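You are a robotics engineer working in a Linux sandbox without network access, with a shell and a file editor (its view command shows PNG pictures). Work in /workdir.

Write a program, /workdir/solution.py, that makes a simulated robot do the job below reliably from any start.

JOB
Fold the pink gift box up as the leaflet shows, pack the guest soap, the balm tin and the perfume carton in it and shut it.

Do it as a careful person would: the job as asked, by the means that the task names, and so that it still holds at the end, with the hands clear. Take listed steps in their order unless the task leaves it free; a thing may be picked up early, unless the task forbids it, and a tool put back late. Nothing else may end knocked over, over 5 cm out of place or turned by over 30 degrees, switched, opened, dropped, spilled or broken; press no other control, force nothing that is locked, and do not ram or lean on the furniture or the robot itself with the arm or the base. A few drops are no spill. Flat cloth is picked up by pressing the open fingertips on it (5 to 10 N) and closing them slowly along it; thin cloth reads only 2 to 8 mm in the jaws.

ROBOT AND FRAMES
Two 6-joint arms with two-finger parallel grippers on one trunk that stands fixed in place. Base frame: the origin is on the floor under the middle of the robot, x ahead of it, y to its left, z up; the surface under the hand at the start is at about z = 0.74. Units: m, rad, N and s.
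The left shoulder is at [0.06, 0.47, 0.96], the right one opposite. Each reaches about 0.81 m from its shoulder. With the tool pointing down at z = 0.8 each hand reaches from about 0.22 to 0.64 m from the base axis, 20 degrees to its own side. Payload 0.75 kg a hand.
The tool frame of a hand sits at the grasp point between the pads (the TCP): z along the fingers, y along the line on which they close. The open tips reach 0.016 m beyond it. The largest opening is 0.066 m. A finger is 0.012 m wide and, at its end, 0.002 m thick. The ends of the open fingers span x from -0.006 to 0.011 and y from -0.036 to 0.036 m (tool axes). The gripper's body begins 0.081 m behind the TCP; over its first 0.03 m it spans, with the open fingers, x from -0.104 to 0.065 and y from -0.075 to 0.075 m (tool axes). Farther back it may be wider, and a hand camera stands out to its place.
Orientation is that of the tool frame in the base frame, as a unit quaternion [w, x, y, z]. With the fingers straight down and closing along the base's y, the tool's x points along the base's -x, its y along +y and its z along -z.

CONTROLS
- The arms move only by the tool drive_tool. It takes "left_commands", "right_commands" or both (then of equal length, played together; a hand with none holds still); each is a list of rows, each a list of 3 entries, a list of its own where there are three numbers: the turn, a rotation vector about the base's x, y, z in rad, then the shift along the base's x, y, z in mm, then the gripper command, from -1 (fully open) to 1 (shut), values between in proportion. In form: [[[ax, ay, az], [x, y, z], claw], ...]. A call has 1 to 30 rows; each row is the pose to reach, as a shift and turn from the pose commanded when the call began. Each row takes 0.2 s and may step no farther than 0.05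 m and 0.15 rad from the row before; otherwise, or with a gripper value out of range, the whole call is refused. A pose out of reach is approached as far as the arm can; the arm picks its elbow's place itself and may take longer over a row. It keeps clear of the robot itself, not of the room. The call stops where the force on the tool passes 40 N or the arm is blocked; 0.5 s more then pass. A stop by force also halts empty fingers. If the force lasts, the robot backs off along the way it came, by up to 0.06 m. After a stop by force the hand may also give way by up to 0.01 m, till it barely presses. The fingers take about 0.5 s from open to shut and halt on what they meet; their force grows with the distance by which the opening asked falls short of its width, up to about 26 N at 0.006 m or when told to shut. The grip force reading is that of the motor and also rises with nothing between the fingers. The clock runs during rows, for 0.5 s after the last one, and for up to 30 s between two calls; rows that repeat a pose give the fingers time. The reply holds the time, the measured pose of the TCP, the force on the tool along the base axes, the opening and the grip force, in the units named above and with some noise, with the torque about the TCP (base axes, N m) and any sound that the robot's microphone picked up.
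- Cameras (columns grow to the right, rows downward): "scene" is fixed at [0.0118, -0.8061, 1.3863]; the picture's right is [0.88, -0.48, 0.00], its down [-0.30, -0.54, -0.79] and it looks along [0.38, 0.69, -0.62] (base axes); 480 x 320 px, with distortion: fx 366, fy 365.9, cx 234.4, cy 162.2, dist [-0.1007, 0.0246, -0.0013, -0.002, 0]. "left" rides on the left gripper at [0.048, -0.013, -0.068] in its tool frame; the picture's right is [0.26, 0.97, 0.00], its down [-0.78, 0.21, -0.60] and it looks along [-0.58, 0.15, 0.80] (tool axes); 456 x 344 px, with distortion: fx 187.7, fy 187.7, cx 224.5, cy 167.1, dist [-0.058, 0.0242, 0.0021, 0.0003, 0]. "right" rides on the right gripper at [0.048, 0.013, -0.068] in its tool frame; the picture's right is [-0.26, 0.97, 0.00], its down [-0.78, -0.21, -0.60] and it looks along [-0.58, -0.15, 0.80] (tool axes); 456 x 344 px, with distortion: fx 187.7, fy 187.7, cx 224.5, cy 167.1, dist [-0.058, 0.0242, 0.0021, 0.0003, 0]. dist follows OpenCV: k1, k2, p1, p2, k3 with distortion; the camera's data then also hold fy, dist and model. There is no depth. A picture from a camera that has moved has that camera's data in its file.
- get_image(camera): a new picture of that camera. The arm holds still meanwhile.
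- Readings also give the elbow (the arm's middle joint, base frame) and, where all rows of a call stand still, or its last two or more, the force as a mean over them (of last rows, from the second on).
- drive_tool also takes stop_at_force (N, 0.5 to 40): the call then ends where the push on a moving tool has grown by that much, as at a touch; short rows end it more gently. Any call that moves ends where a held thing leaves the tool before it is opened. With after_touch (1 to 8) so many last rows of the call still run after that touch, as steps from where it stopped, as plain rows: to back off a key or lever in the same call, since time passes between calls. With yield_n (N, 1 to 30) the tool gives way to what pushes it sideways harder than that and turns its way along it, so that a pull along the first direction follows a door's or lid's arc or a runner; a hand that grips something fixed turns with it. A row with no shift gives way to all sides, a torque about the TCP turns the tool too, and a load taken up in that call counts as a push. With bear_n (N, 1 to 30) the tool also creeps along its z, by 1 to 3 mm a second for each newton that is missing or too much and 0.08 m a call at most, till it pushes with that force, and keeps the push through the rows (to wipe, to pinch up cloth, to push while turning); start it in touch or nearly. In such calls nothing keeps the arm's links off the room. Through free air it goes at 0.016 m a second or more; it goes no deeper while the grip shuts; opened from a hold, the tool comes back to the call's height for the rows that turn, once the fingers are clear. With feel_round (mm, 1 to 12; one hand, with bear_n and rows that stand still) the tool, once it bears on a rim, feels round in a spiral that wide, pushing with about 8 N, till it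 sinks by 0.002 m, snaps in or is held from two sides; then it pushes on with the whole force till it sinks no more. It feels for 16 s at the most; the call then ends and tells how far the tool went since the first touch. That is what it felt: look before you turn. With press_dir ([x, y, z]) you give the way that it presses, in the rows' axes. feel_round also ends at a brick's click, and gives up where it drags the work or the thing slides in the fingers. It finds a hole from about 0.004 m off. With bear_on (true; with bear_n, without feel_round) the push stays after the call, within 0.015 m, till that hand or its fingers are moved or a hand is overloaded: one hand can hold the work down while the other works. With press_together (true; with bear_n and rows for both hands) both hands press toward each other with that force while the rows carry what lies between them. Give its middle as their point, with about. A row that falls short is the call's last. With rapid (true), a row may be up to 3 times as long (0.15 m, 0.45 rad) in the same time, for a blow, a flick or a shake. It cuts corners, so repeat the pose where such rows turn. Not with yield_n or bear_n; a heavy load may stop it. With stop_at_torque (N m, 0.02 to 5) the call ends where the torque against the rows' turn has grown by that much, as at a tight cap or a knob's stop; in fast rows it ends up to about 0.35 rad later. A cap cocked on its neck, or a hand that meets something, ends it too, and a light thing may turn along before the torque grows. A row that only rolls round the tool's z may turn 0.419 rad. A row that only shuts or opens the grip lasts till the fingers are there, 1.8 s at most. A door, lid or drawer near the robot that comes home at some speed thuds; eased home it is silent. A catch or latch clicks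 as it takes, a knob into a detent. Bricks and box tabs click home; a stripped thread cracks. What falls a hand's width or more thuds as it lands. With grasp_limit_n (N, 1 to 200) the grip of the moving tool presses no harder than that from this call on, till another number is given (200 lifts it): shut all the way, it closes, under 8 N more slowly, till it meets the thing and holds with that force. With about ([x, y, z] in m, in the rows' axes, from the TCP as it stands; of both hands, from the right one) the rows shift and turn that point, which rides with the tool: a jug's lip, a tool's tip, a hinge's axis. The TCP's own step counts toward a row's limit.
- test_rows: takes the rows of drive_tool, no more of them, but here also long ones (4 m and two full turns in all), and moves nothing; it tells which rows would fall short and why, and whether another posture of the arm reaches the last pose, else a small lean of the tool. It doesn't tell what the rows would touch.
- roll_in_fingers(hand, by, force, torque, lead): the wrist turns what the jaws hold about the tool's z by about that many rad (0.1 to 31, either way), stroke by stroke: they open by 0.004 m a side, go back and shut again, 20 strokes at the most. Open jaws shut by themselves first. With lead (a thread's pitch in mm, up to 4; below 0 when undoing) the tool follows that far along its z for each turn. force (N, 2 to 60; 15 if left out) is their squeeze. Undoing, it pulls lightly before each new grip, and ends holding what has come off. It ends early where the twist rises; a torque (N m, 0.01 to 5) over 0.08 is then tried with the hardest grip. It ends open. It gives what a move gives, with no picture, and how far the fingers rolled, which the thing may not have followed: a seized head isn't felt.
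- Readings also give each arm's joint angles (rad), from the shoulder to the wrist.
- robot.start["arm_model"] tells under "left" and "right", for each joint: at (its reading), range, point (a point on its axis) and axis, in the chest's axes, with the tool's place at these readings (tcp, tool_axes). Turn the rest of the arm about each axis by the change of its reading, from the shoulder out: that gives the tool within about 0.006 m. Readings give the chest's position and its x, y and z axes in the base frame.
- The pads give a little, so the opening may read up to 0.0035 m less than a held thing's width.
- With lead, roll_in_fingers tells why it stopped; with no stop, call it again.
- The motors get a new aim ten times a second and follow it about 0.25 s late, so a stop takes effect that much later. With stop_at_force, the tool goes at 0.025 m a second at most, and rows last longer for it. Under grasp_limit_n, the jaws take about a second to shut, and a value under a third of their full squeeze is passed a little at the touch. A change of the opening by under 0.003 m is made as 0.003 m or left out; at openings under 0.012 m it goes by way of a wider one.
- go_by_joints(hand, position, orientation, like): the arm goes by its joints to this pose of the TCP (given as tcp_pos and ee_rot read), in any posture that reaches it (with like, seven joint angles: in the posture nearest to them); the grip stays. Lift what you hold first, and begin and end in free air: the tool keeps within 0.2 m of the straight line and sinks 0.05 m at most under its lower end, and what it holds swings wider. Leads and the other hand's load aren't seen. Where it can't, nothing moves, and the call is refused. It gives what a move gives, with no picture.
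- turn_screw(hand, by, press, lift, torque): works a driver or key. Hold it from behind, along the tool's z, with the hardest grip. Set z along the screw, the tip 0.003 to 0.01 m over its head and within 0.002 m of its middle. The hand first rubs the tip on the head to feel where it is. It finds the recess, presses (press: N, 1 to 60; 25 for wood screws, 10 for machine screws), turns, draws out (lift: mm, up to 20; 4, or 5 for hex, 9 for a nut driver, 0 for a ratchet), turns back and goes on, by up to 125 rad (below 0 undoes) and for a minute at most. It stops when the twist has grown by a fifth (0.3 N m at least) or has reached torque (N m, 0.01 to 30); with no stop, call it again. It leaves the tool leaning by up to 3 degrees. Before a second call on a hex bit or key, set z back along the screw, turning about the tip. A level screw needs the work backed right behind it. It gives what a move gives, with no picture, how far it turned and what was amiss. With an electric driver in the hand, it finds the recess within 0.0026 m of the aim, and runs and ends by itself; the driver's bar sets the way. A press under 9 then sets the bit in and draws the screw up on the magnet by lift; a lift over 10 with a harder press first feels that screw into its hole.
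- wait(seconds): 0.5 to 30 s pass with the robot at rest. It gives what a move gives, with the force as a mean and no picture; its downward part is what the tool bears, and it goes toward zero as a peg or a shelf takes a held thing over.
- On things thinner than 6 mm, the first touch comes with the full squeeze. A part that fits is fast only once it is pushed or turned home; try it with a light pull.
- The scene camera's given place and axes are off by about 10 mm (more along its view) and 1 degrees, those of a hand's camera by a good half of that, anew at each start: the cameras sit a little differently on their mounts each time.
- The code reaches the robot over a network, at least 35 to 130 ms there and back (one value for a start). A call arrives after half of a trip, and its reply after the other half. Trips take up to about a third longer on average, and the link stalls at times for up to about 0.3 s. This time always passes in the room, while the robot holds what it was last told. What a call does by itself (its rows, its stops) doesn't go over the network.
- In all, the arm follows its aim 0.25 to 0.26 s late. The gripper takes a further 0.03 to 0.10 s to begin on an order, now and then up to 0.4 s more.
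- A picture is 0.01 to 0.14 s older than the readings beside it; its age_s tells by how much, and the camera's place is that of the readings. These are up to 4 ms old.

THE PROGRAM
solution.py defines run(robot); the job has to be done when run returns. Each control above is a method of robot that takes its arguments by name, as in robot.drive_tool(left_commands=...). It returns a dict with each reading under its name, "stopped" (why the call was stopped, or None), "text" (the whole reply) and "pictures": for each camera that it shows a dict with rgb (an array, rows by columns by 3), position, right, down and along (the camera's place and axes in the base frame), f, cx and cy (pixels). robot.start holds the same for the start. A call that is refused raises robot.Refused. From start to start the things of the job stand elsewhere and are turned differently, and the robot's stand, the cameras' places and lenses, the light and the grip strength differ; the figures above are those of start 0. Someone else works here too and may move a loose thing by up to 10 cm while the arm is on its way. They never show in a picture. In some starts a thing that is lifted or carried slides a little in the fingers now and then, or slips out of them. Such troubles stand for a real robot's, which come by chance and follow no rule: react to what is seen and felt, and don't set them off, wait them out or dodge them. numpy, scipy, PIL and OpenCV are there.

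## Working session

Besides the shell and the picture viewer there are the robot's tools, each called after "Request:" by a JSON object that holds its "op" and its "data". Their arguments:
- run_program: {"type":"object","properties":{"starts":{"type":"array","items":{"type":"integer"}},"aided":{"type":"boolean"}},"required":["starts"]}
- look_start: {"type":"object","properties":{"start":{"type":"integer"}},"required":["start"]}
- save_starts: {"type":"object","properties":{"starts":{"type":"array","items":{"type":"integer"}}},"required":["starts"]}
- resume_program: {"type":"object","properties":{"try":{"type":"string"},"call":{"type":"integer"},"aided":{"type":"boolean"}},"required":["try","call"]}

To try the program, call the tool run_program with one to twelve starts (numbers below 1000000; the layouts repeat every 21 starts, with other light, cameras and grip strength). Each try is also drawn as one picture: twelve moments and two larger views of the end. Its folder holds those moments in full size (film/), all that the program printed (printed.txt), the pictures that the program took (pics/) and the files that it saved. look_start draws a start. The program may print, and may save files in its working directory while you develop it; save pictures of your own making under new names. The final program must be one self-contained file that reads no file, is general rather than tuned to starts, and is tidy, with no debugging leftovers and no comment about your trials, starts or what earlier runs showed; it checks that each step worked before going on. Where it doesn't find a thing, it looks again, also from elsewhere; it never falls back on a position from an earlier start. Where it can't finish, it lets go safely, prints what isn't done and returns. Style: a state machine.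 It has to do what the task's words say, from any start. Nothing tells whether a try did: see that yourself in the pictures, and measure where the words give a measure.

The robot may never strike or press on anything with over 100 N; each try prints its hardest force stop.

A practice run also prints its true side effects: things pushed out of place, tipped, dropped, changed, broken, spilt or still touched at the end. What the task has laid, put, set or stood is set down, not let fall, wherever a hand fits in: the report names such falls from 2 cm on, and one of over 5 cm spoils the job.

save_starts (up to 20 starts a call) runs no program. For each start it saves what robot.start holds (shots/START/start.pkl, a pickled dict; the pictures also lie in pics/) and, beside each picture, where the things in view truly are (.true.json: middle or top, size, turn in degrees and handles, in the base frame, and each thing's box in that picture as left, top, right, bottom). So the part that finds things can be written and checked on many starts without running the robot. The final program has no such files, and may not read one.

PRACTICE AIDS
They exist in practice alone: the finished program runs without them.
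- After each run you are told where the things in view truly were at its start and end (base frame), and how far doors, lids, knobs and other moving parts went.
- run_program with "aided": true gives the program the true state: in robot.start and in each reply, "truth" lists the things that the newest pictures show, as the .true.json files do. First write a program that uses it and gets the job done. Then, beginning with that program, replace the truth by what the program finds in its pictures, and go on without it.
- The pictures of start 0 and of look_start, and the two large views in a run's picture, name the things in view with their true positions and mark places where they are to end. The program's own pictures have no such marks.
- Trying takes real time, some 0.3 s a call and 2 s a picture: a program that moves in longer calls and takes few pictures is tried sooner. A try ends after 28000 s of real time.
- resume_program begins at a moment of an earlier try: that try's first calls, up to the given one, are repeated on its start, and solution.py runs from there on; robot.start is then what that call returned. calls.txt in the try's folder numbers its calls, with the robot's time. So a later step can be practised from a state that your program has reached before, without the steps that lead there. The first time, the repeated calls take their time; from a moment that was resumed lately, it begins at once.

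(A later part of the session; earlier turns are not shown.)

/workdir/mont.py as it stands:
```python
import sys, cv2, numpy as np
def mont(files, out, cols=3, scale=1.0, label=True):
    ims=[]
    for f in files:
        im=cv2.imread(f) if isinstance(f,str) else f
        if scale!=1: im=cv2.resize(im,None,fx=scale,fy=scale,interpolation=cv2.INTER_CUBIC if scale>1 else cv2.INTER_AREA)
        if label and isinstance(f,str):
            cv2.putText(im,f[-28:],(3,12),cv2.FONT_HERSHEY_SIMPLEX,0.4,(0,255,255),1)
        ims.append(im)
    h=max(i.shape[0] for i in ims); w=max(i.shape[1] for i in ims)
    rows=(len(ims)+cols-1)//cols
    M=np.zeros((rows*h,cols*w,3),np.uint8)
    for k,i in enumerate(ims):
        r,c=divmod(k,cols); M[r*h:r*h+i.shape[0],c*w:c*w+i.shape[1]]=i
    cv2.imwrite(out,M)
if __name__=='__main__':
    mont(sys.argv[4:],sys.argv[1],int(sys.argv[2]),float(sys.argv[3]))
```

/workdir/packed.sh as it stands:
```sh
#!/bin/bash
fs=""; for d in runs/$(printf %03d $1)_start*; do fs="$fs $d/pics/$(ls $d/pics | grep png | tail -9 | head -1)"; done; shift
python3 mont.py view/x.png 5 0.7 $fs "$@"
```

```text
truly, at the start (base frame, m): pink gift box middle [0.455, -0.096, 0.741], turned -146.0 degrees; guest soap middle [0.324, 0.155, 0.749], turned 69.0 degrees; pink gift box inside top [0.456, -0.097, 0.743], turned -146.0 degrees; balm tin middle [0.494, 0.18, 0.749], turned -11.0 degrees; perfume carton middle [0.256, -0.245, 0.75], turned 131.0 degrees; pink gift box right back ear middle [0.41, -0.219, 0.741], turned to 0.0 degrees (shut 90.0, open 0.0); pink gift box right side middle [0.366, -0.156, 0.741], turned to 0.0 degrees (shut 90.0, open 0.0); pink gift box right lid wing middle [0.46, -0.276, 0.741], turned to 0.0 degrees (shut 90.0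, open 0.0); pink gift box right front ear middle [0.322, -0.091, 0.741], turned to -0.0 degrees (shut 90.0, open 0.0); pink gift box inner wall middle [0.385, 0.007, 0.741], turned to 0.0 degrees (shut 90.0, open 0.0); pink gift box wall top middle [0.398, -0.012, 0.741], turned to -0.0 degrees (shut 90.0, open 0.0); pink gift box back wall middle [0.498, -0.16, 0.741], turned to -0.0 degrees (shut 90.0, open 0.0); pink gift box front wall middle [0.411, -0.032, 0.741], turned to -0.0 degrees (shut 90.0, open 0.0); pink gift box lid middle [0.539, -0.219, 0.741], turned to -0.0 degrees (shut 90.0, open 0.0); pink gift box left front ear middle [0.499, 0.029, 0.741], turned to -0.0 degrees (shut 90.0, open 0.0); pink gift box lid flap middle [0.577, -0.275, 0.741], turned to 0.0 degrees (shut 90.0, open 0.0)
truly, at the end (base frame, m): pink gift box inside top [0.37, -0.021, 0.743], turned -2.0 degrees; pink gift box wall top middle [0.367, -0.076, 0.782], turned to 95.0 degrees (shut 90.0, open 0.0); pink gift box front wall middle [0.367, -0.079, 0.762], turned to 89.3 degrees (shut 90.0, open 0.0); pink gift box inner wall middle [0.368, -0.072, 0.762], turned to 83.9 degrees (shut 90.0, open 0.0); pink gift box back wall middle [0.372, 0.035, 0.762], turned to 87.2 degrees (shut 90.0, open 0.0); pink gift box left side middle [0.283, -0.019, 0.762], turned to 89.8 degrees (shut 90.0, open 0.0); pink gift box lid middle [0.37, -0.015, 0.779], turned to 96.3 degrees (shut 90.0, open 0.0); pink gift box left lid wing middle [0.288, -0.013, 0.764], turned to 91.0 degrees (shut 90.0, open 0.0)
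truly, parts that move: pink gift box right back ear turns from 90 (shut) to 0 (open) degrees: 0 at the start, -4.3 to 172 on the way, 89.3 at the end; pink gift box right side turns from 90 (shut) to 0 (open) degrees: 0 at the start, 0 to 137.4 on the way, 89.8 at the end; pink gift box right lid wing turns from 90 (shut) to 0 (open) degrees: 0 at the start, 0 to 172 on the way, 90 at the end; pink gift box right front ear turns from 90 (shut) to 0 (open) degrees: -0 at the start, -4.4 to 144.8 on the way, 89.5 at the end; pink gift box inner wall turns from 90 (shut) to 0 (open) degrees: 0 at the start, -1 to 106.8 on the way, 83.9 at the end; pink gift box wall top turns from 90 (shut) to 0 (open) degrees: -0 at the start, -0.1 to 140.1 on the way, 95 at the end; pink gift box back wall turns from 90 (shut) to 0 (open) degrees: -0 at the start, -0.8 to 90.7 on the way, 87.2 at the end; pink gift box front wall turns from 90 (shut) to 0 (open) degrees: -0 at the start, -0.1 to 90.4 on the way, 89.3 at the end
Trouble at 'hook': the edge of the top slipped off the finger
The box is folded, packed and shut.

start 228: the program ran to its end; ended at 1080 s after 519 calls; force stops 0; side effects: none; picture: runs/087_start228/film.png
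truly, at the start (base frame, m): pink gift box middle [0.41, -0.023, 0.741], turned -156.0 degrees; guest soap middle [0.56, 0.323, 0.749], turned -13.0 degrees; pink gift box inside top [0.411, -0.025, 0.743], turned -156.0 degrees; balm tin middle [0.47, 0.217, 0.749], turned -72.0 degrees; perfume carton middle [0.404, -0.303, 0.75], turned -45.0 degrees; pink gift box inner wall middle [0.359, 0.091, 0.741], turned to 0.0 degrees (shut 90.0, open 0.0); pink gift box wall top middle [0.369, 0.069, 0.741], turned to -0.0 degrees (shut 90.0, open 0.0); pink gift box right side middle [0.312, -0.067, 0.741], turned to 0.0 degrees (shut 90.0, open 0.0); pink gift box right back ear middle [0.344, -0.136, 0.741], turned to 0.0 degrees (shut 90.0, open 0.0); pink gift box front wall middle [0.379, 0.048, 0.741], turned to -0.0 degrees (shut 90.0, open 0.0); pink gift box right front ear middle [0.281, 0.005, 0.741], turned to -0.0 degrees (shut 90.0, open 0.0); pink gift box right lid wing middle [0.384, -0.201, 0.741], turned to 0.0 degrees (shut 90.0, open 0.0); pink gift box left front ear middle [0.476, 0.093, 0.741], turned to -0.0 degrees (shut 90.0, open 0.0); pink gift box back wall middle [0.442, -0.094, 0.741], turned to -0.0 degrees (shut 90.0, open 0.0); pink gift box lid middle [0.471, -0.159, 0.741], turned to -0.0 degrees (shut 90.0, open 0.0); pink gift box left side middle [0.508, 0.021, 0.741], turned to 0.0 degrees (shut 90.0, open 0.0)
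truly, at the end (base frame, m): pink gift box inside top [0.378, -0.02, 0.743], turned -1.0 degrees; pink gift box wall top middle [0.376, -0.075, 0.782], turned to 95.0 degrees (shut 90.0, open 0.0); pink gift box front wall middle [0.376, -0.079, 0.762], turned to 89.3 degrees (shut 90.0, open 0.0); pink gift box inner wall middle [0.376, -0.072, 0.762], turned to 84.0 degrees (shut 90.0, open 0.0); pink gift box left side middle [0.291, -0.02, 0.762], turned to 89.7 degrees (shut 90.0, open 0.0); pink gift box lid middle [0.378, -0.015, 0.78], turned to 94.9 degrees (shut 90.0, open 0.0); pink gift box back wall middle [0.379, 0.036, 0.762], turned to 87.9 degrees (shut 90.0, open 0.0); pink gift box left lid wing middle [0.297, -0.015, 0.765], turned to 92.4 degrees (shut 90.0, open 0.0)
truly, parts that move: pink gift box inner wall turns from 90 (shut) to 0 (open) degrees: 0 at the start, -1.3 to 107 on the way, 84 at the end; pink gift box wall top turns from 90 (shut) to 0 (open) degrees: -0 at the start, -0 to 142.9 on the way, 95 at the end; pink gift box right side turns from 90 (shut) to 0 (open) degrees: 0 at the start, 0 to 137.8 on the way, 89.9 at the end; pink gift box right back ear turns from 90 (shut) to 0 (open) degrees: 0 at the start, -4.8 to 172 on the way, 95 at the end; pink gift box front wall turns from 90 (shut) to 0 (open) degrees: -0 at the start, -0.1 to 90.4 on the way, 89.3 at the end; pink gift box right front ear turns from 90 (shut) to 0 (open) degrees: -0 at the start, -4.8 to 143.8 on the way, 89.5 at the end; pink gift box right lid wing turns from 90 (shut) to 0 (open) degrees: 0 at the start, 0 to 172 on the way, 89.4 at the end; pink gift box left front ear turns from 90 (shut) to 0 (open) degrees: -0 at the start, -7.4 to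 144.4 on the way, 89.5 at the end
The box is folded, packed and shut.

start 229: the program ran to its end; ended at 994 s after 493 calls; force stops 0; side effects: none; picture: runs/087_start229/film.png
truly, at the start (base frame, m): pink gift box middle [0.416, -0.07, 0.741], turned -120.0 degrees; guest soap middle [0.542, 0.267, 0.749], turned 101.0 degrees; pink gift box inside top [0.417, -0.071, 0.743], turned -120.0 degrees; balm tin middle [0.303, 0.151, 0.749], turned -5.0 degrees; perfume carton middle [0.598, -0.268, 0.75], turned 135.0 degrees; pink gift box left front ear middle [0.4, 0.062, 0.741], turned to -0.0 degrees (shut 90.0, open 0.0); pink gift box right front ear middle [0.294, -0.124, 0.741], turned to -0.0 degrees (shut 90.0, open 0.0); pink gift box right side middle [0.363, -0.163, 0.741], turned to 0.0 degrees (shut 90.0, open 0.0); pink gift box front wall middle [0.348, -0.032, 0.741], turned to -0.0 degrees (shut 90.0, open 0.0); pink gift box wall top middle [0.328, -0.02, 0.741], turned to -0.0 degrees (shut 90.0, open 0.0); pink gift box inner wall middle [0.307, -0.008, 0.741], turned to 0.0 degrees (shut 90.0, open 0.0); pink gift box right back ear middle [0.429, -0.201, 0.741], turned to 0.0 degrees (shut 90.0, open 0.0); pink gift box back wall middle [0.483, -0.108, 0.741], turned to -0.0 degrees (shut 90.0, open 0.0); pink gift box left side middle [0.468, 0.023, 0.741], turned to 0.0 degrees (shut 90.0, open 0.0); pink gift box right lid wing middle [0.5, -0.229, 0.741], turned to 0.0 degrees (shut 90.0, open 0.0); pink gift box lid middle [0.545, -0.144, 0.741], turned to -0.0 degrees (shut 90.0, open 0.0)
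truly, at the end (base frame, m): pink gift box inside top [0.38, -0.032, 0.743], turned 0.0 degrees; pink gift box wall top middle [0.381, -0.087, 0.782], turned to 95.0 degrees (shut 90.0, open 0.0); pink gift box front wall middle [0.381, -0.09, 0.762], turned to 89.3 degrees (shut 90.0, open 0.0); pink gift box inner wall middle [0.381, -0.083, 0.762], turned to 84.0 degrees (shut 90.0, open 0.0); pink gift box left side middle [0.294, -0.034, 0.762], turned to 89.8 degrees (shut 90.0, open 0.0); pink gift box left lid wing middle [0.299, -0.028, 0.765], turned to 90.8 degrees (shut 90.0, open 0.0); pink gift box lid middle [0.38, -0.026, 0.78], turned to 96.0 degrees (shut 90.0, open 0.0)
truly, parts that move: pink gift box left front ear turns from 90 (shut) to 0 (open) degrees: -0 at the start, -8.5 to 145.5 on the way, 89.5 at the end; pink gift box right front ear turns from 90 (shut) to 0 (open) degrees: -0 at the start, -9.3 to 146.9 on the way, 89.5 at the end; pink gift box right side turns from 90 (shut) to 0 (open) degrees: 0 at the start, 0 to 139.8 on the way, 90.2 at the end; pink gift box front wall turns from 90 (shut) to 0 (open) degrees: -0 at the start, -0.1 to 90.6 on the way, 89.3 at the end; pink gift box wall top turns from 90 (shut) to 0 (open) degrees: -0 at the start, -0 to 140.9 on the way, 95 at the end; pink gift box inner wall turns from 90 (shut) to 0 (open) degrees: 0 at the start, -1.4 to 106.6 on the way, 84 at the end; pink gift box right back ear turns from 90 (shut) to 0 (open) degrees: 0 at the start, -9.2 to 172 on the way, 89.4 at the end; pink gift box back wall turns from 90 (shut) to 0 (open) degrees: -0 at the start, -0.9 to 91 on the way, 87.2 at the end
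The box is folded, packed and shut.

start 230: the program ran to its end; ended at 998 s after 499 calls; force stops 0; side effects: none; picture: runs/087_start230/film.png
truly, at the start (base frame, m): pink gift box middle [0.437, 0.001, 0.741], turned 76.0 degrees; guest soap middle [0.348, 0.232, 0.749], turned -121.0 degrees; pink gift box inside top [0.435, 0.001, 0.743], turned 76.0 degrees; balm tin middle [0.57, 0.226, 0.749], turned -61.0 degrees; perfume carton middle [0.319, -0.139, 0.75], turned 73.0 degrees; pink gift box left back ear middle [0.336, -0.084, 0.741], turned to 0.0 degrees (shut 90.0, open 0.0); pink gift box right back ear middle [0.389, 0.123, 0.741], turned to 0.0 degrees (shut 90.0, open 0.0); pink gift box left lid wing middle [0.266, -0.056, 0.741], turned to 0.0 degrees (shut 90.0, open 0.0); pink gift box left side middle [0.41, -0.103, 0.741], turned to 0.0 degrees (shut 90.0, open 0.0); pink gift box right lid wing middle [0.314, 0.132, 0.741], turned to 0.0 degrees (shut 90.0, open 0.0); pink gift box back wall middle [0.362, 0.02, 0.741], turned to -0.0 degrees (shut 90.0, open 0.0); pink gift box lid middle [0.292, 0.038, 0.741], turned to -0.0 degrees (shut 90.0, open 0.0); pink gift box right side middle [0.463, 0.105, 0.741], turned to 0.0 degrees (shut 90.0, open 0.0); pink gift box left front ear middle [0.487, -0.122, 0.741], turned to -0.0 degrees (shut 90.0, open 0.0); pink gift box lid flap middle [0.227, 0.054, 0.741], turned to -0.0 degrees (shut 90.0, open 0.0); pink gift box front wall middle [0.512, -0.018, 0.741], turned to -0.0 degrees (shut 90.0, open 0.0)
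truly, at the end (base frame, m): pink gift box inside top [0.387, -0.034, 0.743], turned -1.0 degrees; pink gift box wall top middle [0.386, -0.089, 0.782], turned to 94.7 degrees (shut 90.0, open 0.0); pink gift box front wall middle [0.386, -0.093, 0.762], turned to 89.3 degrees (shut 90.0, open 0.0); pink gift box inner wall middle [0.386, -0.085, 0.762], turned to 84.3 degrees (shut 90.0, open 0.0); pink gift box left side middle [0.3, -0.035, 0.762], turned to 89.9 degrees (shut 90.0, open 0.0); pink gift box left lid wing middle [0.305, -0.029, 0.765], turned to 91.9 degrees (shut 90.0, open 0.0); pink gift box lid middle [0.387, -0.029, 0.78], turned to 96.0 degrees (shut 90.0, open 0.0)
truly, parts that move: pink gift box left back ear turns from 90 (shut) to 0 (open) degrees: 0 at the start, -5.5 to 172 on the way, 90.3 at the end; pink gift box right back ear turns from 90 (shut) to 0 (open) degrees: 0 at the start, -6.3 to 172 on the way, 89.8 at the end; pink gift box left lid wing turns from 90 (shut) to 0 (open) degrees: 0 at the start, 0 to 172 on the way, 91.9 at the end; pink gift box left side turns from 90 (shut) to 0 (open) degrees: 0 at the start, 0 to 138.2 on the way, 89.9 at the end; pink gift box right lid wing turns from 90 (shut) to 0 (open) degrees: 0 at the start, 0 to 172 on the way, 91.2 at the end; pink gift box back wall turns from 90 (shut) to 0 (open) degrees: -0 at the start, -1 to 91 on the way, 87.2 at the end; pink gift box lid turns from 90 (shut) to 0 (open) degrees: -0 at the start, -2 to 96.4 on the way, 96 at the end; pink gift box right side turns from 90 (shut) to 0 (open) degrees: 0 at the start, 0 to 138.5 on the way, 89.8 at the end
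The box is folded, packed and shut.

start 231: the program ran to its end; ended at 1051 s after 496 calls; force stops 0; side effects: none; picture: runs/087_start231/film.png
truly, at the start (base frame, m): pink gift box middle [0.307, -0.2, 0.741], turned -121.0 degrees; guest soap middle [0.366, 0.072, 0.749], turned 176.0 degrees; pink gift box inside top [0.308, -0.201, 0.743], turned -121.0 degrees; balm tin middle [0.474, -0.029, 0.749], turned 88.0 degrees; perfume carton middle [0.24, -0.457, 0.75], turned -96.0 degrees; pink gift box left front ear middle [0.294, -0.068, 0.741], turned to -0.0 degrees (shut 90.0, open 0.0); pink gift box left side middle [0.362, -0.108, 0.741], turned to 0.0 degrees (shut 90.0, open 0.0); pink gift box wall top middle [0.22, -0.148, 0.741], turned to -0.0 degrees (shut 90.0, open 0.0); pink gift box inner wall middle [0.2, -0.136, 0.741], turned to 0.0 degrees (shut 90.0, open 0.0); pink gift box front wall middle [0.24, -0.16, 0.741], turned to -0.0 degrees (shut 90.0, open 0.0); pink gift box left back ear middle [0.427, -0.147, 0.741], turned to 0.0 degrees (shut 90.0, open 0.0); pink gift box back wall middle [0.373, -0.239, 0.741], turned to -0.0 degrees (shut 90.0, open 0.0); pink gift box right lid wing middle [0.387, -0.361, 0.741], turned to 0.0 degrees (shut 90.0, open 0.0); pink gift box right front ear middle [0.184, -0.251, 0.741], turned to -0.0 degrees (shut 90.0, open 0.0); pink gift box right back ear middle [0.317, -0.331, 0.741], turned to 0.0 degrees (shut 90.0, open 0.0); pink gift box left lid wing middle [0.486, -0.195, 0.741], turned to 0.0 degrees (shut 90.0, open 0.0)
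truly, at the end (base frame, m): pink gift box inside top [0.372, -0.018, 0.743], turned 3.0 degrees; pink gift box wall top middle [0.375, -0.073, 0.782], turned to 95.0 degrees (shut 90.0, open 0.0); pink gift box front wall middle [0.375, -0.076, 0.762], turned to 89.3 degrees (shut 90.0, open 0.0); pink gift box inner wall middle [0.375, -0.069, 0.762], turned to 84.0 degrees (shut 90.0, open 0.0); pink gift box lid flap middle [0.374, -0.065, 0.76], turned to 83.1 degrees (shut 90.0, open 0.0); pink gift box left side middle [0.286, -0.024, 0.762], turned to 89.9 degrees (shut 90.0, open 0.0); pink gift box back wall middle [0.37, 0.038, 0.762], turned to 87.2 degrees (shut 90.0, open 0.0); pink gift box left lid wing middle [0.29, -0.018, 0.764], turned to 91.0 degrees (shut 90.0, open 0.0); pink gift box lid middle [0.372, -0.013, 0.779], turned to 96.3 degrees (shut 90.0, open 0.0); gift box leaflet middle [0.664, -0.313, 0.873], turned -98.0 degrees
truly, parts that move: pink gift box left front ear turns from 90 (shut) to 0 (open) degrees: -0 at the start, -6.7 to 145 on the way, 89.5 at the end; pink gift box left side turns from 90 (shut) to 0 (open) degrees: 0 at the start, 0 to 138.8 on the way, 89.9 at the end; pink gift box wall top turns from 90 (shut) to 0 (open) degrees: -0 at the start, -0 to 140.3 on the way, 95 at the end; pink gift box inner wall turns from 90 (shut) to 0 (open) degrees: 0 at the start, -1.5 to 107.4 on the way, 84 at the end; pink gift box front wall turns from 90 (shut) to 0 (open) degrees: -0 at the start, -0.1 to 90.5 on the way, 89.3 at the end; pink gift box left back ear turns from 90 (shut) to 0 (open) degrees: 0 at the start, -6.7 to 172 on the way, 90 at the end; pink gift box back wall turns from 90 (shut) to 0 (open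) degrees: -0 at the start, -0.8 to 91.1 on the way, 87.2 at the end; pink gift box right lid wing turns from 90 (shut) to 0 (open) degrees: 0 at the start, 0 to 172 on the way, 91.2 at the end
Trouble at 'pack': stopped in row 6 (left hand): the held thing left the tool; the commanded pose is now the measured one
The box is folded, packed and shut.

start 232: the program ran to its end; ended at 1099 s after 538 calls; force stops 0; side effects: none; picture: runs/087_start232/film.png
truly, at the start (base frame, m): pink gift box middle [0.377, -0.181, 0.741], turned -81.0 degrees; guest soap middle [0.271, -0.019, 0.749], turned -133.0 degrees; pink gift box inside top [0.378, -0.181, 0.743], turned -81.0 degrees; balm tin middle [0.381, 0.03, 0.749], turned 21.0 degrees; perfume carton middle [0.543, -0.395, 0.75], turned 135.0 degrees; pink gift box right side middle [0.394, -0.287, 0.741], turned to 0.0 degrees (shut 90.0, open 0.0); pink gift box right back ear middle [0.47, -0.275, 0.741], turned to 0.0 degrees (shut 90.0, open 0.0); pink gift box left side middle [0.36, -0.076, 0.741], turned to 0.0 degrees (shut 90.0, open 0.0); pink gift box right front ear middle [0.316, -0.3, 0.741], turned to -0.0 degrees (shut 90.0, open 0.0); pink gift box left back ear middle [0.435, -0.064, 0.741], turned to 0.0 degrees (shut 90.0, open 0.0); pink gift box left front ear middle [0.282, -0.088, 0.741], turned to -0.0 degrees (shut 90.0, open 0.0); pink gift box right lid wing middle [0.542, -0.253, 0.741], turned to 0.0 degrees (shut 90.0, open 0.0); pink gift box left lid wing middle [0.511, -0.061, 0.741], turned to 0.0 degrees (shut 90.0, open 0.0); pink gift box back wall middle [0.453, -0.169, 0.741], turned to -0.0 degrees (shut 90.0, open 0.0); pink gift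 box front wall middle [0.301, -0.194, 0.741], turned to -0.0 degrees (shut 90.0, open 0.0); pink gift box wall top middle [0.277, -0.198, 0.741], turned to -0.0 degrees (shut 90.0, open 0.0)
truly, at the end (base frame, m): pink gift box inside top [0.375, -0.026, 0.743], turned -2.0 degrees; pink gift box wall top middle [0.373, -0.082, 0.782], turned to 95.1 degrees (shut 90.0, open 0.0); pink gift box front wall middle [0.373, -0.085, 0.762], turned to 89.3 degrees (shut 90.0, open 0.0); pink gift box inner wall middle [0.373, -0.078, 0.762], turned to 83.9 degrees (shut 90.0, open 0.0); pink gift box lid flap middle [0.374, -0.073, 0.76], turned to 82.9 degrees (shut 90.0, open 0.0); pink gift box left side middle [0.288, -0.025, 0.762], turned to 89.8 degrees (shut 90.0, open 0.0); pink gift box lid middle [0.375, -0.021, 0.779], turned to 96.4 degrees (shut 90.0, open 0.0); pink gift box left lid wing middle [0.293, -0.02, 0.764], turned to 90.2 degrees (shut 90.0, open 0.0); pink gift box back wall middle [0.377, 0.03, 0.762], turned to 87.2 degrees (shut 90.0, open 0.0)
truly, parts that move: pink gift box right side turns from 90 (shut) to 0 (open) degrees: 0 at the start, 0 to 137.4 on the way, 90.4 at the end; pink gift box right back ear turns from 90 (shut) to 0 (open) degrees: 0 at the start, -3.9 to 172 on the way, 89.3 at the end; pink gift box left side turns from 90 (shut) to 0 (open) degrees: 0 at the start, 0 to 137.7 on the way, 89.8 at the end; pink gift box right front ear turns from 90 (shut) to 0 (open) degrees: -0 at the start, -4 to 153.2 on the way, 89.5 at the end; pink gift box left back ear turns from 90 (shut) to 0 (open) degrees: 0 at the start, -4.5 to 172 on the way, 89.4 at the end; pink gift box left front ear turns from 90 (shut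) to 0 (open) degrees: -0 at the start, -4.5 to 148.5 on the way, 89.5 at the end; pink gift box right lid wing turns from 90 (shut) to 0 (open) degrees: 0 at the start, 0 to 172 on the way, 90.8 at the end; pink gift box left lid wing turns from 90 (shut) to 0 (open) degrees: 0 at the start, 0 to 172 on the way, 90.2 at the end
Trouble at 'clear': stopped in row 7 (left hand): the held thing left the tool; the commanded pose is now the measured one
Trouble at 'clear': the guest soap isn't in the fingers
The box is folded, packed and shut.

start 233: the program ran to its end; ended at 976 s after 486 calls; force stops 0; side effects: none; picture: runs/087_start233/film.png
truly, at the start (base frame, m): pink gift box middle [0.441, 0.003, 0.741], turned 124.0 degrees; guest soap middle [0.304, 0.18, 0.749], turned -79.0 degrees; pink gift box inside top [0.44, 0.002, 0.743], turned 124.0 degrees; balm tin middle [0.49, 0.268, 0.749], turned 35.0 degrees; perfume carton middle [0.381, -0.351, 0.75], turned -114.0 degrees; pink gift box lid middle [0.317, -0.08, 0.741], turned to -0.0 degrees (shut 90.0, open 0.0); pink gift box lid flap middle [0.261, -0.118, 0.741], turned to 0.0 degrees (shut 90.0, open 0.0); pink gift box left lid wing middle [0.369, -0.162, 0.741], turned to 0.0 degrees (shut 90.0, open 0.0); pink gift box back wall middle [0.377, -0.04, 0.741], turned to -0.0 degrees (shut 90.0, open 0.0); pink gift box left back ear middle [0.437, -0.129, 0.741], turned to 0.0 degrees (shut 90.0, open 0.0); pink gift box right front ear middle [0.447, 0.136, 0.741], turned to -0.0 degrees (shut 90.0, open 0.0); pink gift box right lid wing middle [0.261, -0.001, 0.741], turned to 0.0 degrees (shut 90.0, open 0.0); pink gift box right side middle [0.381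, 0.092, 0.741], turned to 0.0 degrees (shut 90.0, open 0.0); pink gift box right back ear middle [0.318, 0.049, 0.741], turned to 0.0 degrees (shut 90.0, open 0.0); pink gift box left side middle [0.501, -0.086, 0.741], turned to 0.0 degrees (shut 90.0, open 0.0); pink gift box front wall middle [0.505, 0.046, 0.741], turned to -0.0 degrees (shut 90.0, open 0.0)
truly, at the end (base frame, m): pink gift box inside top [0.386, -0.038, 0.743], turned 0.0 degrees; pink gift box wall top middle [0.386, -0.093, 0.782], turned to 95.0 degrees (shut 90.0, open 0.0); pink gift box front wall middle [0.386, -0.096, 0.762], turned to 89.3 degrees (shut 90.0, open 0.0); pink gift box inner wall middle [0.386, -0.089, 0.762], turned to 83.9 degrees (shut 90.0, open 0.0); pink gift box left side middle [0.299, -0.039, 0.762], turned to 89.9 degrees (shut 90.0, open 0.0); pink gift box left lid wing middle [0.304, -0.034, 0.765], turned to 91.1 degrees (shut 90.0, open 0.0); pink gift box lid middle [0.386, -0.032, 0.78], turned to 95.5 degrees (shut 90.0, open 0.0)
truly, parts that move: pink gift box lid turns from 90 (shut) to 0 (open) degrees: -0 at the start, -1.9 to 95.7 on the way, 95.5 at the end; pink gift box lid flap turns from 90 (shut) to 0 (open) degrees: 0 at the start, 0 to 114.2 on the way, 83.9 at the end; pink gift box left lid wing turns from 90 (shut) to 0 (open) degrees: 0 at the start, 0 to 172 on the way, 91.1 at the end; pink gift box back wall turns from 90 (shut) to 0 (open) degrees: -0 at the start, -0.7 to 90.7 on the way, 87.2 at the end; pink gift box left back ear turns from 90 (shut) to 0 (open) degrees: 0 at the start, -6 to 172 on the way, 89.9 at the end; pink gift box right front ear turns from 90 (shut) to 0 (open) degrees: -0 at the start, -4.4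 to 140.4 on the way, 89.5 at the end; pink gift box right lid wing turns from 90 (shut) to 0 (open) degrees: 0 at the start, 0 to 172 on the way, 90.8 at the end; pink gift box right side turns from 90 (shut) to 0 (open) degrees: 0 at the start, 0 to 137.5 on the way, 89.9 at the end
The box is folded, packed and shut.

start 234: the program ran to its end; ended at 1023 s after 488 calls; force stops 0; side effects: none; picture: runs/087_start234/film.png
truly, at the start (base frame, m): pink gift box middle [0.411, -0.049, 0.741], turned 107.0 degrees; guest soap middle [0.396, 0.135, 0.749], turned -68.0 degrees; pink gift box inside top [0.41, -0.05, 0.743], turned 107.0 degrees; balm tin middle [0.52, 0.209, 0.749], turned 92.0 degrees; perfume carton middle [0.378, -0.267, 0.75], turned -158.0 degrees; pink gift box left back ear middle [0.371, -0.174, 0.741], turned to 0.0 degrees (shut 90.0, open 0.0); pink gift box left lid wing middle [0.296, -0.187, 0.741], turned to 0.0 degrees (shut 90.0, open 0.0); pink gift box left side middle [0.444, -0.152, 0.741], turned to 0.0 degrees (shut 90.0, open 0.0); pink gift box back wall middle [0.338, -0.073, 0.741], turned to -0.0 degrees (shut 90.0, open 0.0); pink gift box lid middle [0.269, -0.094, 0.741], turned to -0.0 degrees (shut 90.0, open 0.0); pink gift box left front ear middle [0.519, -0.128, 0.741], turned to -0.0 degrees (shut 90.0, open 0.0); pink gift box lid flap middle [0.205, -0.114, 0.741], turned to 0.0 degrees (shut 90.0, open 0.0); pink gift box right back ear middle [0.306, 0.03, 0.741], turned to 0.0 degrees (shut 90.0, open 0.0); pink gift box front wall middle [0.485, -0.026, 0.741], turned to -0.0 degrees (shut 90.0, open 0.0); pink gift box right lid wing middle [0.238, -0.003, 0.741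], turned to 0.0 degrees (shut 90.0, open 0.0); pink gift box right side middle [0.379, 0.053, 0.741], turned to 0.0 degrees (shut 90.0, open 0.0)
truly, at the end (base frame, m): pink gift box inside top [0.387, -0.036, 0.743], turned 0.0 degrees; pink gift box wall top middle [0.388, -0.092, 0.782], turned to 95.0 degrees (shut 90.0, open 0.0); pink gift box front wall middle [0.388, -0.095, 0.762], turned to 89.3 degrees (shut 90.0, open 0.0); pink gift box inner wall middle [0.388, -0.088, 0.762], turned to 84.0 degrees (shut 90.0, open 0.0); pink gift box left side middle [0.301, -0.038, 0.762], turned to 89.8 degrees (shut 90.0, open 0.0); pink gift box left lid wing middle [0.306, -0.033, 0.765], turned to 91.2 degrees (shut 90.0, open 0.0); pink gift box lid middle [0.387, -0.031, 0.779], turned to 96.2 degrees (shut 90.0, open 0.0)
truly, parts that move: pink gift box left back ear turns from 90 (shut) to 0 (open) degrees: 0 at the start, -7.4 to 172 on the way, 89.4 at the end; pink gift box left lid wing turns from 90 (shut) to 0 (open) degrees: 0 at the start, 0 to 172 on the way, 91.2 at the end; pink gift box left side turns from 90 (shut) to 0 (open) degrees: 0 at the start, 0 to 139.3 on the way, 89.8 at the end; pink gift box back wall turns from 90 (shut) to 0 (open) degrees: -0 at the start, -0.8 to 90.7 on the way, 87.2 at the end; pink gift box lid turns from 90 (shut) to 0 (open) degrees: -0 at the start, -2 to 96.3 on the way, 96.2 at the end; pink gift box left front ear turns from 90 (shut) to 0 (open) degrees: -0 at the start, -7.4 to 146.2 on the way, 89.5 at the end; pink gift box lid flap turns from 90 (shut) to 0 (open) degrees: 0 at the start, 0 to 119.9 on the way, 83.1 at the end; pink gift box right back ear turns from 90 (shut) to 0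 (open) degrees: 0 at the start, -6.7 to 172 on the way, 89.4 at the end
The box is folded, packed and shut.

start 235: the program ran to its end; ended at 974 s after 486 calls; force stops 0; side effects: none; picture: runs/087_start235/film.png
truly, at the start (base frame, m): pink gift box middle [0.335, -0.02, 0.741], turned -82.0 degrees; guest soap middle [0.371, 0.145, 0.749], turned 83.0 degrees; pink gift box inside top [0.337, -0.02, 0.743], turned -82.0 degrees; balm tin middle [0.466, 0.21, 0.749], turned -129.0 degrees; perfume carton middle [0.295, -0.228, 0.75], turned -50.0 degrees; pink gift box left side middle [0.32, 0.086, 0.741], turned to 0.0 degrees (shut 90.0, open 0.0); pink gift box left back ear middle [0.395, 0.097, 0.741], turned to 0.0 degrees (shut 90.0, open 0.0); pink gift box left front ear middle [0.242, 0.074, 0.741], turned to -0.0 degrees (shut 90.0, open 0.0); pink gift box right side middle [0.351, -0.126, 0.741], turned to 0.0 degrees (shut 90.0, open 0.0); pink gift box right front ear middle [0.273, -0.137, 0.741], turned to -0.0 degrees (shut 90.0, open 0.0); pink gift box right back ear middle [0.427, -0.114, 0.741], turned to 0.0 degrees (shut 90.0, open 0.0); pink gift box front wall middle [0.259, -0.031, 0.741], turned to -0.0 degrees (shut 90.0, open 0.0); pink gift box left lid wing middle [0.471, 0.098, 0.741], turned to 0.0 degrees (shut 90.0, open 0.0); pink gift box wall top middle [0.235, -0.035, 0.741], turned to -0.0 degrees (shut 90.0, open 0.0); pink gift box back wall middle [0.412, -0.009, 0.741], turned to -0.0 degrees (shut 90.0, open 0.0); pink gift box inner wall middle [0.212, -0.038, 0.741], turned to 0.0 degrees (shut 90.0, open 0.0)
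truly, at the end (base frame, m): pink gift box inside top [0.368, -0.018, 0.743], turned 0.0 degrees; pink gift box wall top middle [0.368, -0.074, 0.782], turned to 95.1 degrees (shut 90.0, open 0.0); pink gift box front wall middle [0.368, -0.077, 0.762], turned to 89.3 degrees (shut 90.0, open 0.0); pink gift box inner wall middle [0.368, -0.07, 0.762], turned to 83.9 degrees (shut 90.0, open 0.0); pink gift box lid flap middle [0.368, -0.065, 0.76], turned to 82.9 degrees (shut 90.0, open 0.0); pink gift box back wall middle [0.369, 0.037, 0.762], turned to 87.2 degrees (shut 90.0, open 0.0); pink gift box left side middle [0.282, -0.02, 0.762], turned to 89.8 degrees (shut 90.0, open 0.0); pink gift box left lid wing middle [0.287, -0.015, 0.764], turned to 91.0 degrees (shut 90.0, open 0.0); pink gift box lid middle [0.368, -0.013, 0.779], turned to 96.4 degrees (shut 90.0, open 0.0)
truly, parts that move: pink gift box left side turns from 90 (shut) to 0 (open) degrees: 0 at the start, 0 to 138.5 on the way, 89.8 at the end; pink gift box left back ear turns from 90 (shut) to 0 (open) degrees: 0 at the start, -6.2 to 172 on the way, 89.3 at the end; pink gift box left front ear turns from 90 (shut) to 0 (open) degrees: -0 at the start, -6.2 to 145.3 on the way, 89.5 at the end; pink gift box right side turns from 90 (shut) to 0 (open) degrees: 0 at the start, 0 to 137.9 on the way, 90.5 at the end; pink gift box right front ear turns from 90 (shut) to 0 (open) degrees: -0 at the start, -5.1 to 145.7 on the way, 89.5 at the end; pink gift box right back ear turns from 90 (shut) to 0 (open) degrees: 0 at the start, -5.1 to 172 on the way, 89.7 at the end; pink gift box front wall turns from 90 (shut) to 0 (open) degrees: -0 at the start, -0.1 to 90.6 on the way,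 89.3 at the end; pink gift box left lid wing turns from 90 (shut) to 0 (open) degrees: 0 at the start, 0 to 172 on the way, 91 at the end
The box is folded, packed and shut.
```

```bash
cd /workdir && python3 mont.py view/end87.png 4 0.8 runs/087_start*/film/11_*.png; ./packed.sh 87; cp view/x.png view/packed87.png; cmp solution.py sol_087.py && echo same; grep -H Trouble runs/087_start*/printed.txt | cut -c1-160
```

```text
same
runs/087_start225/printed.txt:Trouble at 'clear': the guest soap isn't in the fingers
runs/087_start227/printed.txt:Trouble at 'hook': the edge of the top slipped off the finger
runs/087_start231/printed.txt:Trouble at 'pack': stopped in row 6 (left hand): the held thing left the tool; the commanded pose is now the measured one
runs/087_start232/printed.txt:Trouble at 'clear': stopped in row 7 (left hand): the held thing left the tool; the commanded pose is now the measured one
runs/087_start232/printed.txt:Trouble at 'clear': the guest soap isn't in the fingers
```

View /workdir/view/end87.png

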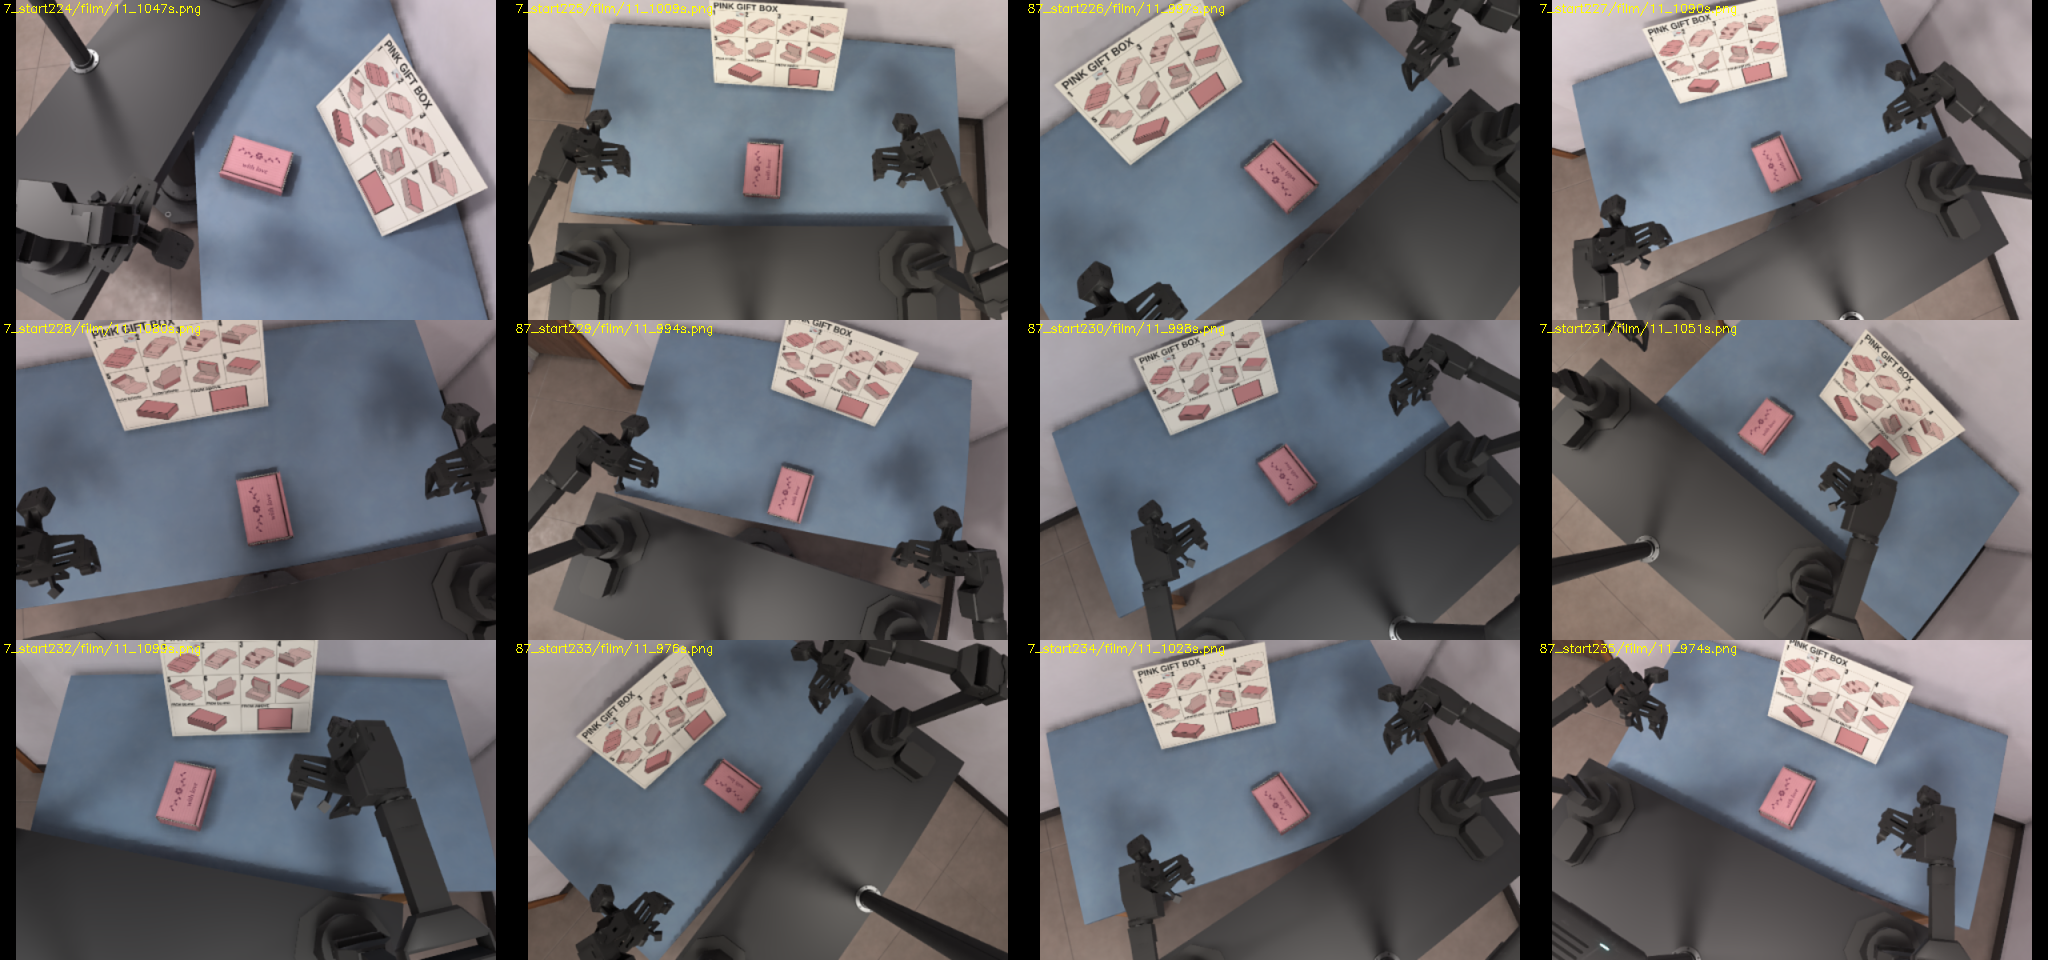

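View /workdir/view/packed87.png

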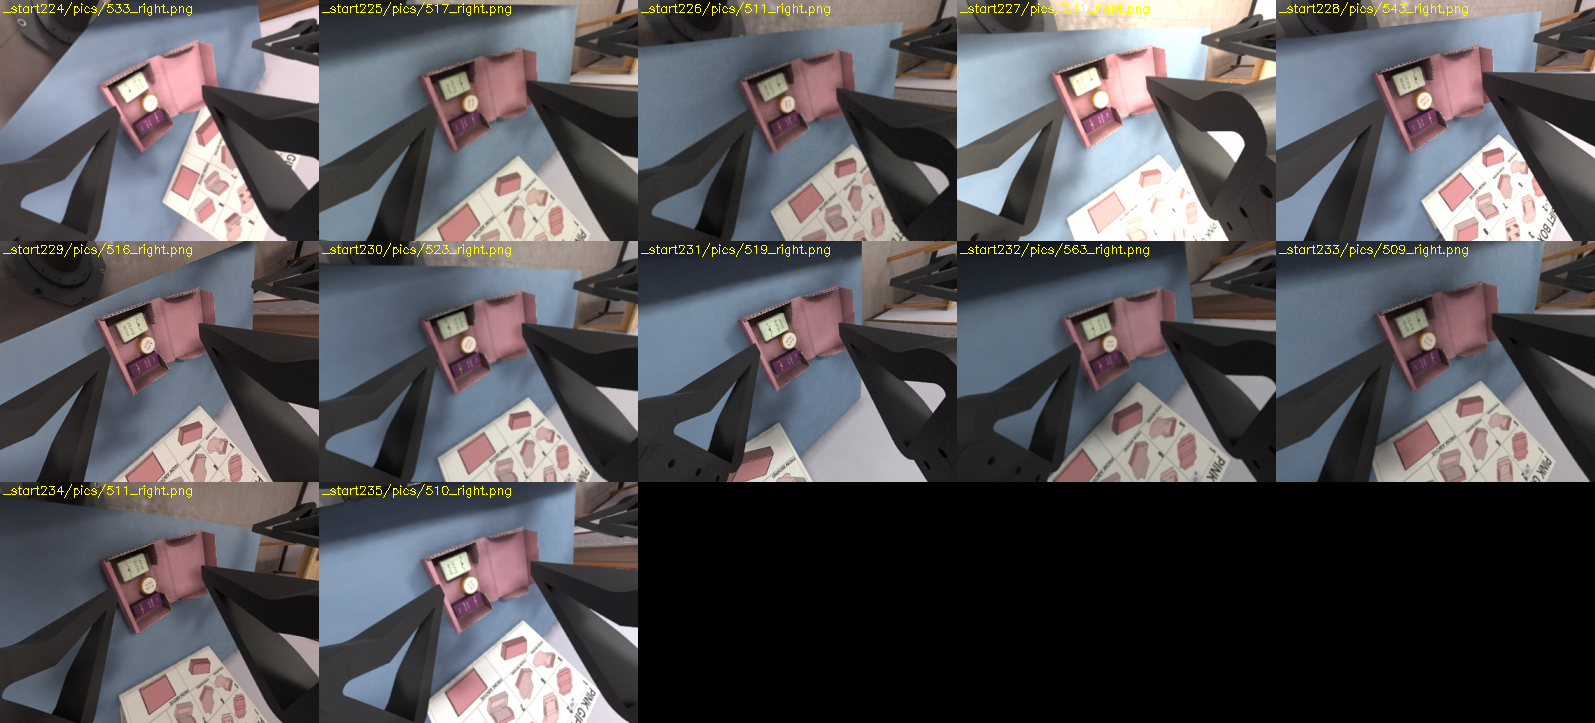

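```bash
cd /workdir && for s in 225 231 232; do echo "== $s"; ls runs/087_start$s; grep -n -iE "left the tool|thud" runs/087_start$s/calls.txt | cut -c1-200; done; head -5 runs/087_start232/calls.txt | cut -c1-200; echo; grep -l "Gave up" runs/0[6-8]*/printed.txt | while read f; do echo "$f: $(grep 'Gave up' $f | cut -c1-110)"; done
```

```text
== 225
calls.txt
film
film.png
pics
printed.txt
solution.py
== 231
calls.txt
film
film.png
pics
printed.txt
solution.py
== 232
calls.txt
film
film.png
pics
printed.txt
solution.py
1 1.2 s go_by_joints
2 3.5 s go_by_joints
3 3.6 s get_image
4 3.7 s get_image
5 3.8 s get_image

runs/062_start18/printed.txt: Gave up: 7 tries failed at packing the balm tin. Not done: packing the balm tin, shutting the lid.
runs/064_start114/printed.txt: Gave up: 6 tries failed at creasing the top of the front wall. Not done: folding the box, packing the guest so
runs/074_start126/printed.txt: Gave up: 6 tries failed at folding the flap. Not done: folding the box, packing the guest soap, packing the pe
runs/074_start138/printed.txt: Gave up: 6 tries failed at folding the left wing. Not done: folding the box, packing the guest soap, packing t
runs/076_start202/printed.txt: Gave up: 7 tries failed at sliding the flat box into place. Not done: folding the box, packing the guest soap,
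runs/077_start202/printed.txt: Gave up: 7 tries failed at sliding the flat box into place. Not done: folding the box, packing the guest soap,
runs/078_start1002/printed.txt: Gave up: 6 tries failed at folding the left wing. Not done: folding the box, packing the guest soap, packing t
runs/078_start1053/printed.txt: Gave up: 25 tries failed at getting out of trouble. Not done: folding the box, packing the guest soap, packing
runs/078_start1110/printed.txt: Gave up: 4 tries failed at shutting the lid. Not done: shutting the lid.
runs/079_start1002/printed.txt: Gave up: 6 tries failed at folding the left wing. Not done: folding the box, packing the guest soap, packing t
runs/079_start1053/printed.txt: Gave up: 5 tries failed at locking the front wall. Not done: folding the box, packing the guest soap, packing 
```

```bash
cd /workdir && for s in 225 231 232; do echo "== $s"; grep -n "go_by_joints" runs/087_start$s/calls.txt | cut -c1-70; done
```

```text
== 225
1:1 1.4 s go_by_joints
2:2 3.0 s go_by_joints
38:38 63.3 s go_by_joints
40:40 68.3 s go_by_joints
492:492 1004.5 s go_by_joints
494:494 1008.6 s go_by_joints
== 231
1:1 1.1 s go_by_joints
2:2 3.1 s go_by_joints
271:271 567.6 s go_by_joints
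272:272 568.4 s go_by_joints
428:428 922.5 s go_by_joints
429:429 923.3 s go_by_joints
432:432 928.1 s go_by_joints
434:434 933.0 s go_by_joints
494:494 1046.3 s go_by_joints
496:496 1050.7 s go_by_joints
== 232
1:1 1.2 s go_by_joints
2:2 3.5 s go_by_joints
35:35 61.4 s go_by_joints
36:36 62.2 s go_by_joints
39:39 66.8 s go_by_joints
41:41 71.5 s go_by_joints
63:63 116.6 s go_by_joints
65:65 122.0 s go_by_joints
306:306 630.5 s go_by_joints
307:307 631.3 s go_by_joints
536:536 1094.9 s go_by_joints
538:538 1099.1 s go_by_joints
```

```bash
cd /workdir && for s in 225 232; do ls runs/087_start$s/pics | grep png | awk -F_ '$1>=28 && $1<=85' | tr '\n' ' '; echo; done; ls runs/087_start231/pics | grep png | awk -F_ '$1>=415 && $1<=475' | tr '\n' ' '
python3 mont.py view/x.png 6 0.6 $(ls runs/087_start225/pics/*left.png | awk -F/ '{n=$NF+0} n>=33 && n<=56') $(ls runs/087_start232/pics/*left.png | awk -F/ '{n=$NF+0} n>=31 && n<=80') $(ls runs/087_start231/pics/*left.png | awk -F/ '{n=$NF+0} n>=438 && n<=466')
```

```text
029_left.png 031_left.png 034_left.png 036_left.png 041_left.png 052_right.png 053_left.png 056_left.png 058_left.png 070_left.png 074_left.png 083_left.png 
029_left.png 031_left.png 034_left.png 038_left.png 053_right.png 054_left.png 057_left.png 059_left.png 068_left.png 072_left.png 084_right.png 085_left.png 
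415_right.png 427_right.png 428_left.png 430_right.png 431_left.png 434_left.png 440_right.png 441_left.png 444_right.png 455_right.png 456_left.png 460_left.png 464_left.png 468_left.png 471_right.png 472_left.png 475_left.png 
```

View /workdir/view/x.png

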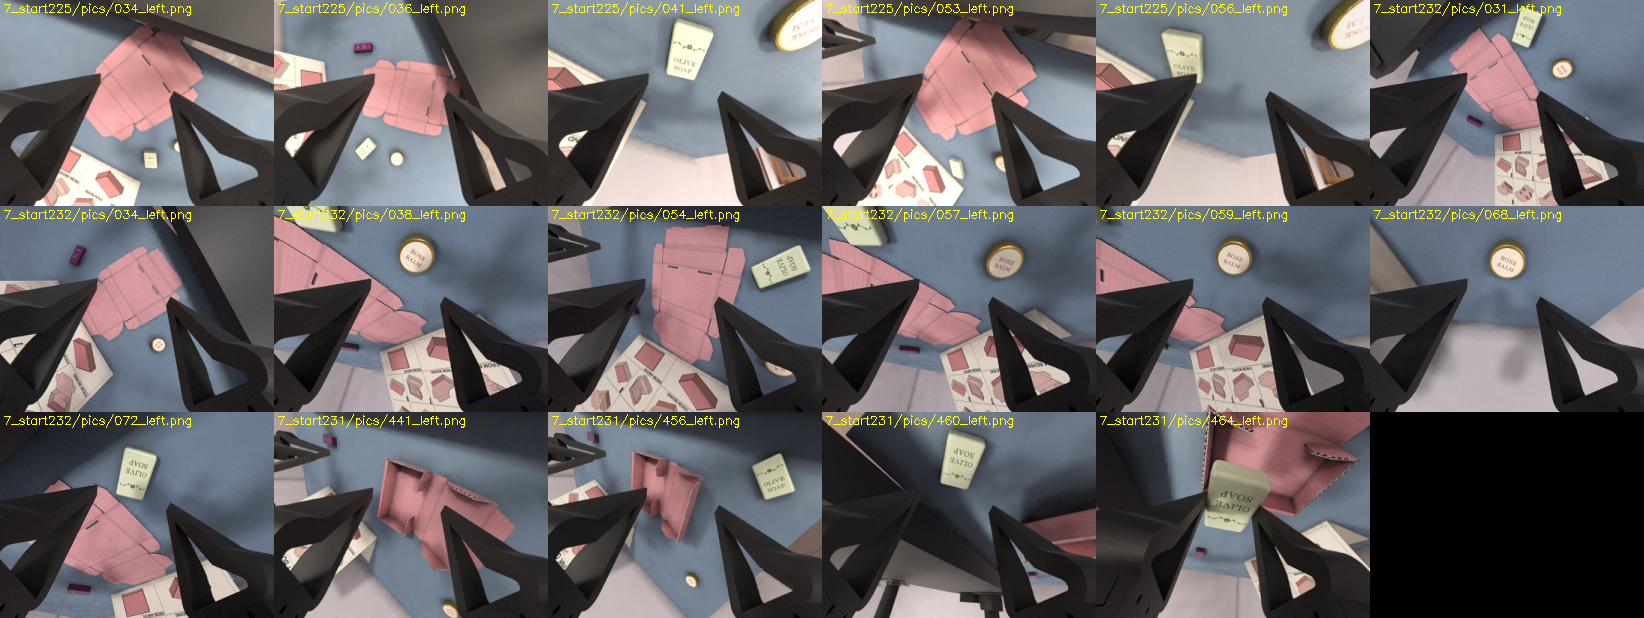

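```bash
cd /workdir && cmp solution.py runs/087_start235/solution.py && echo identical
```

```text
identical
```

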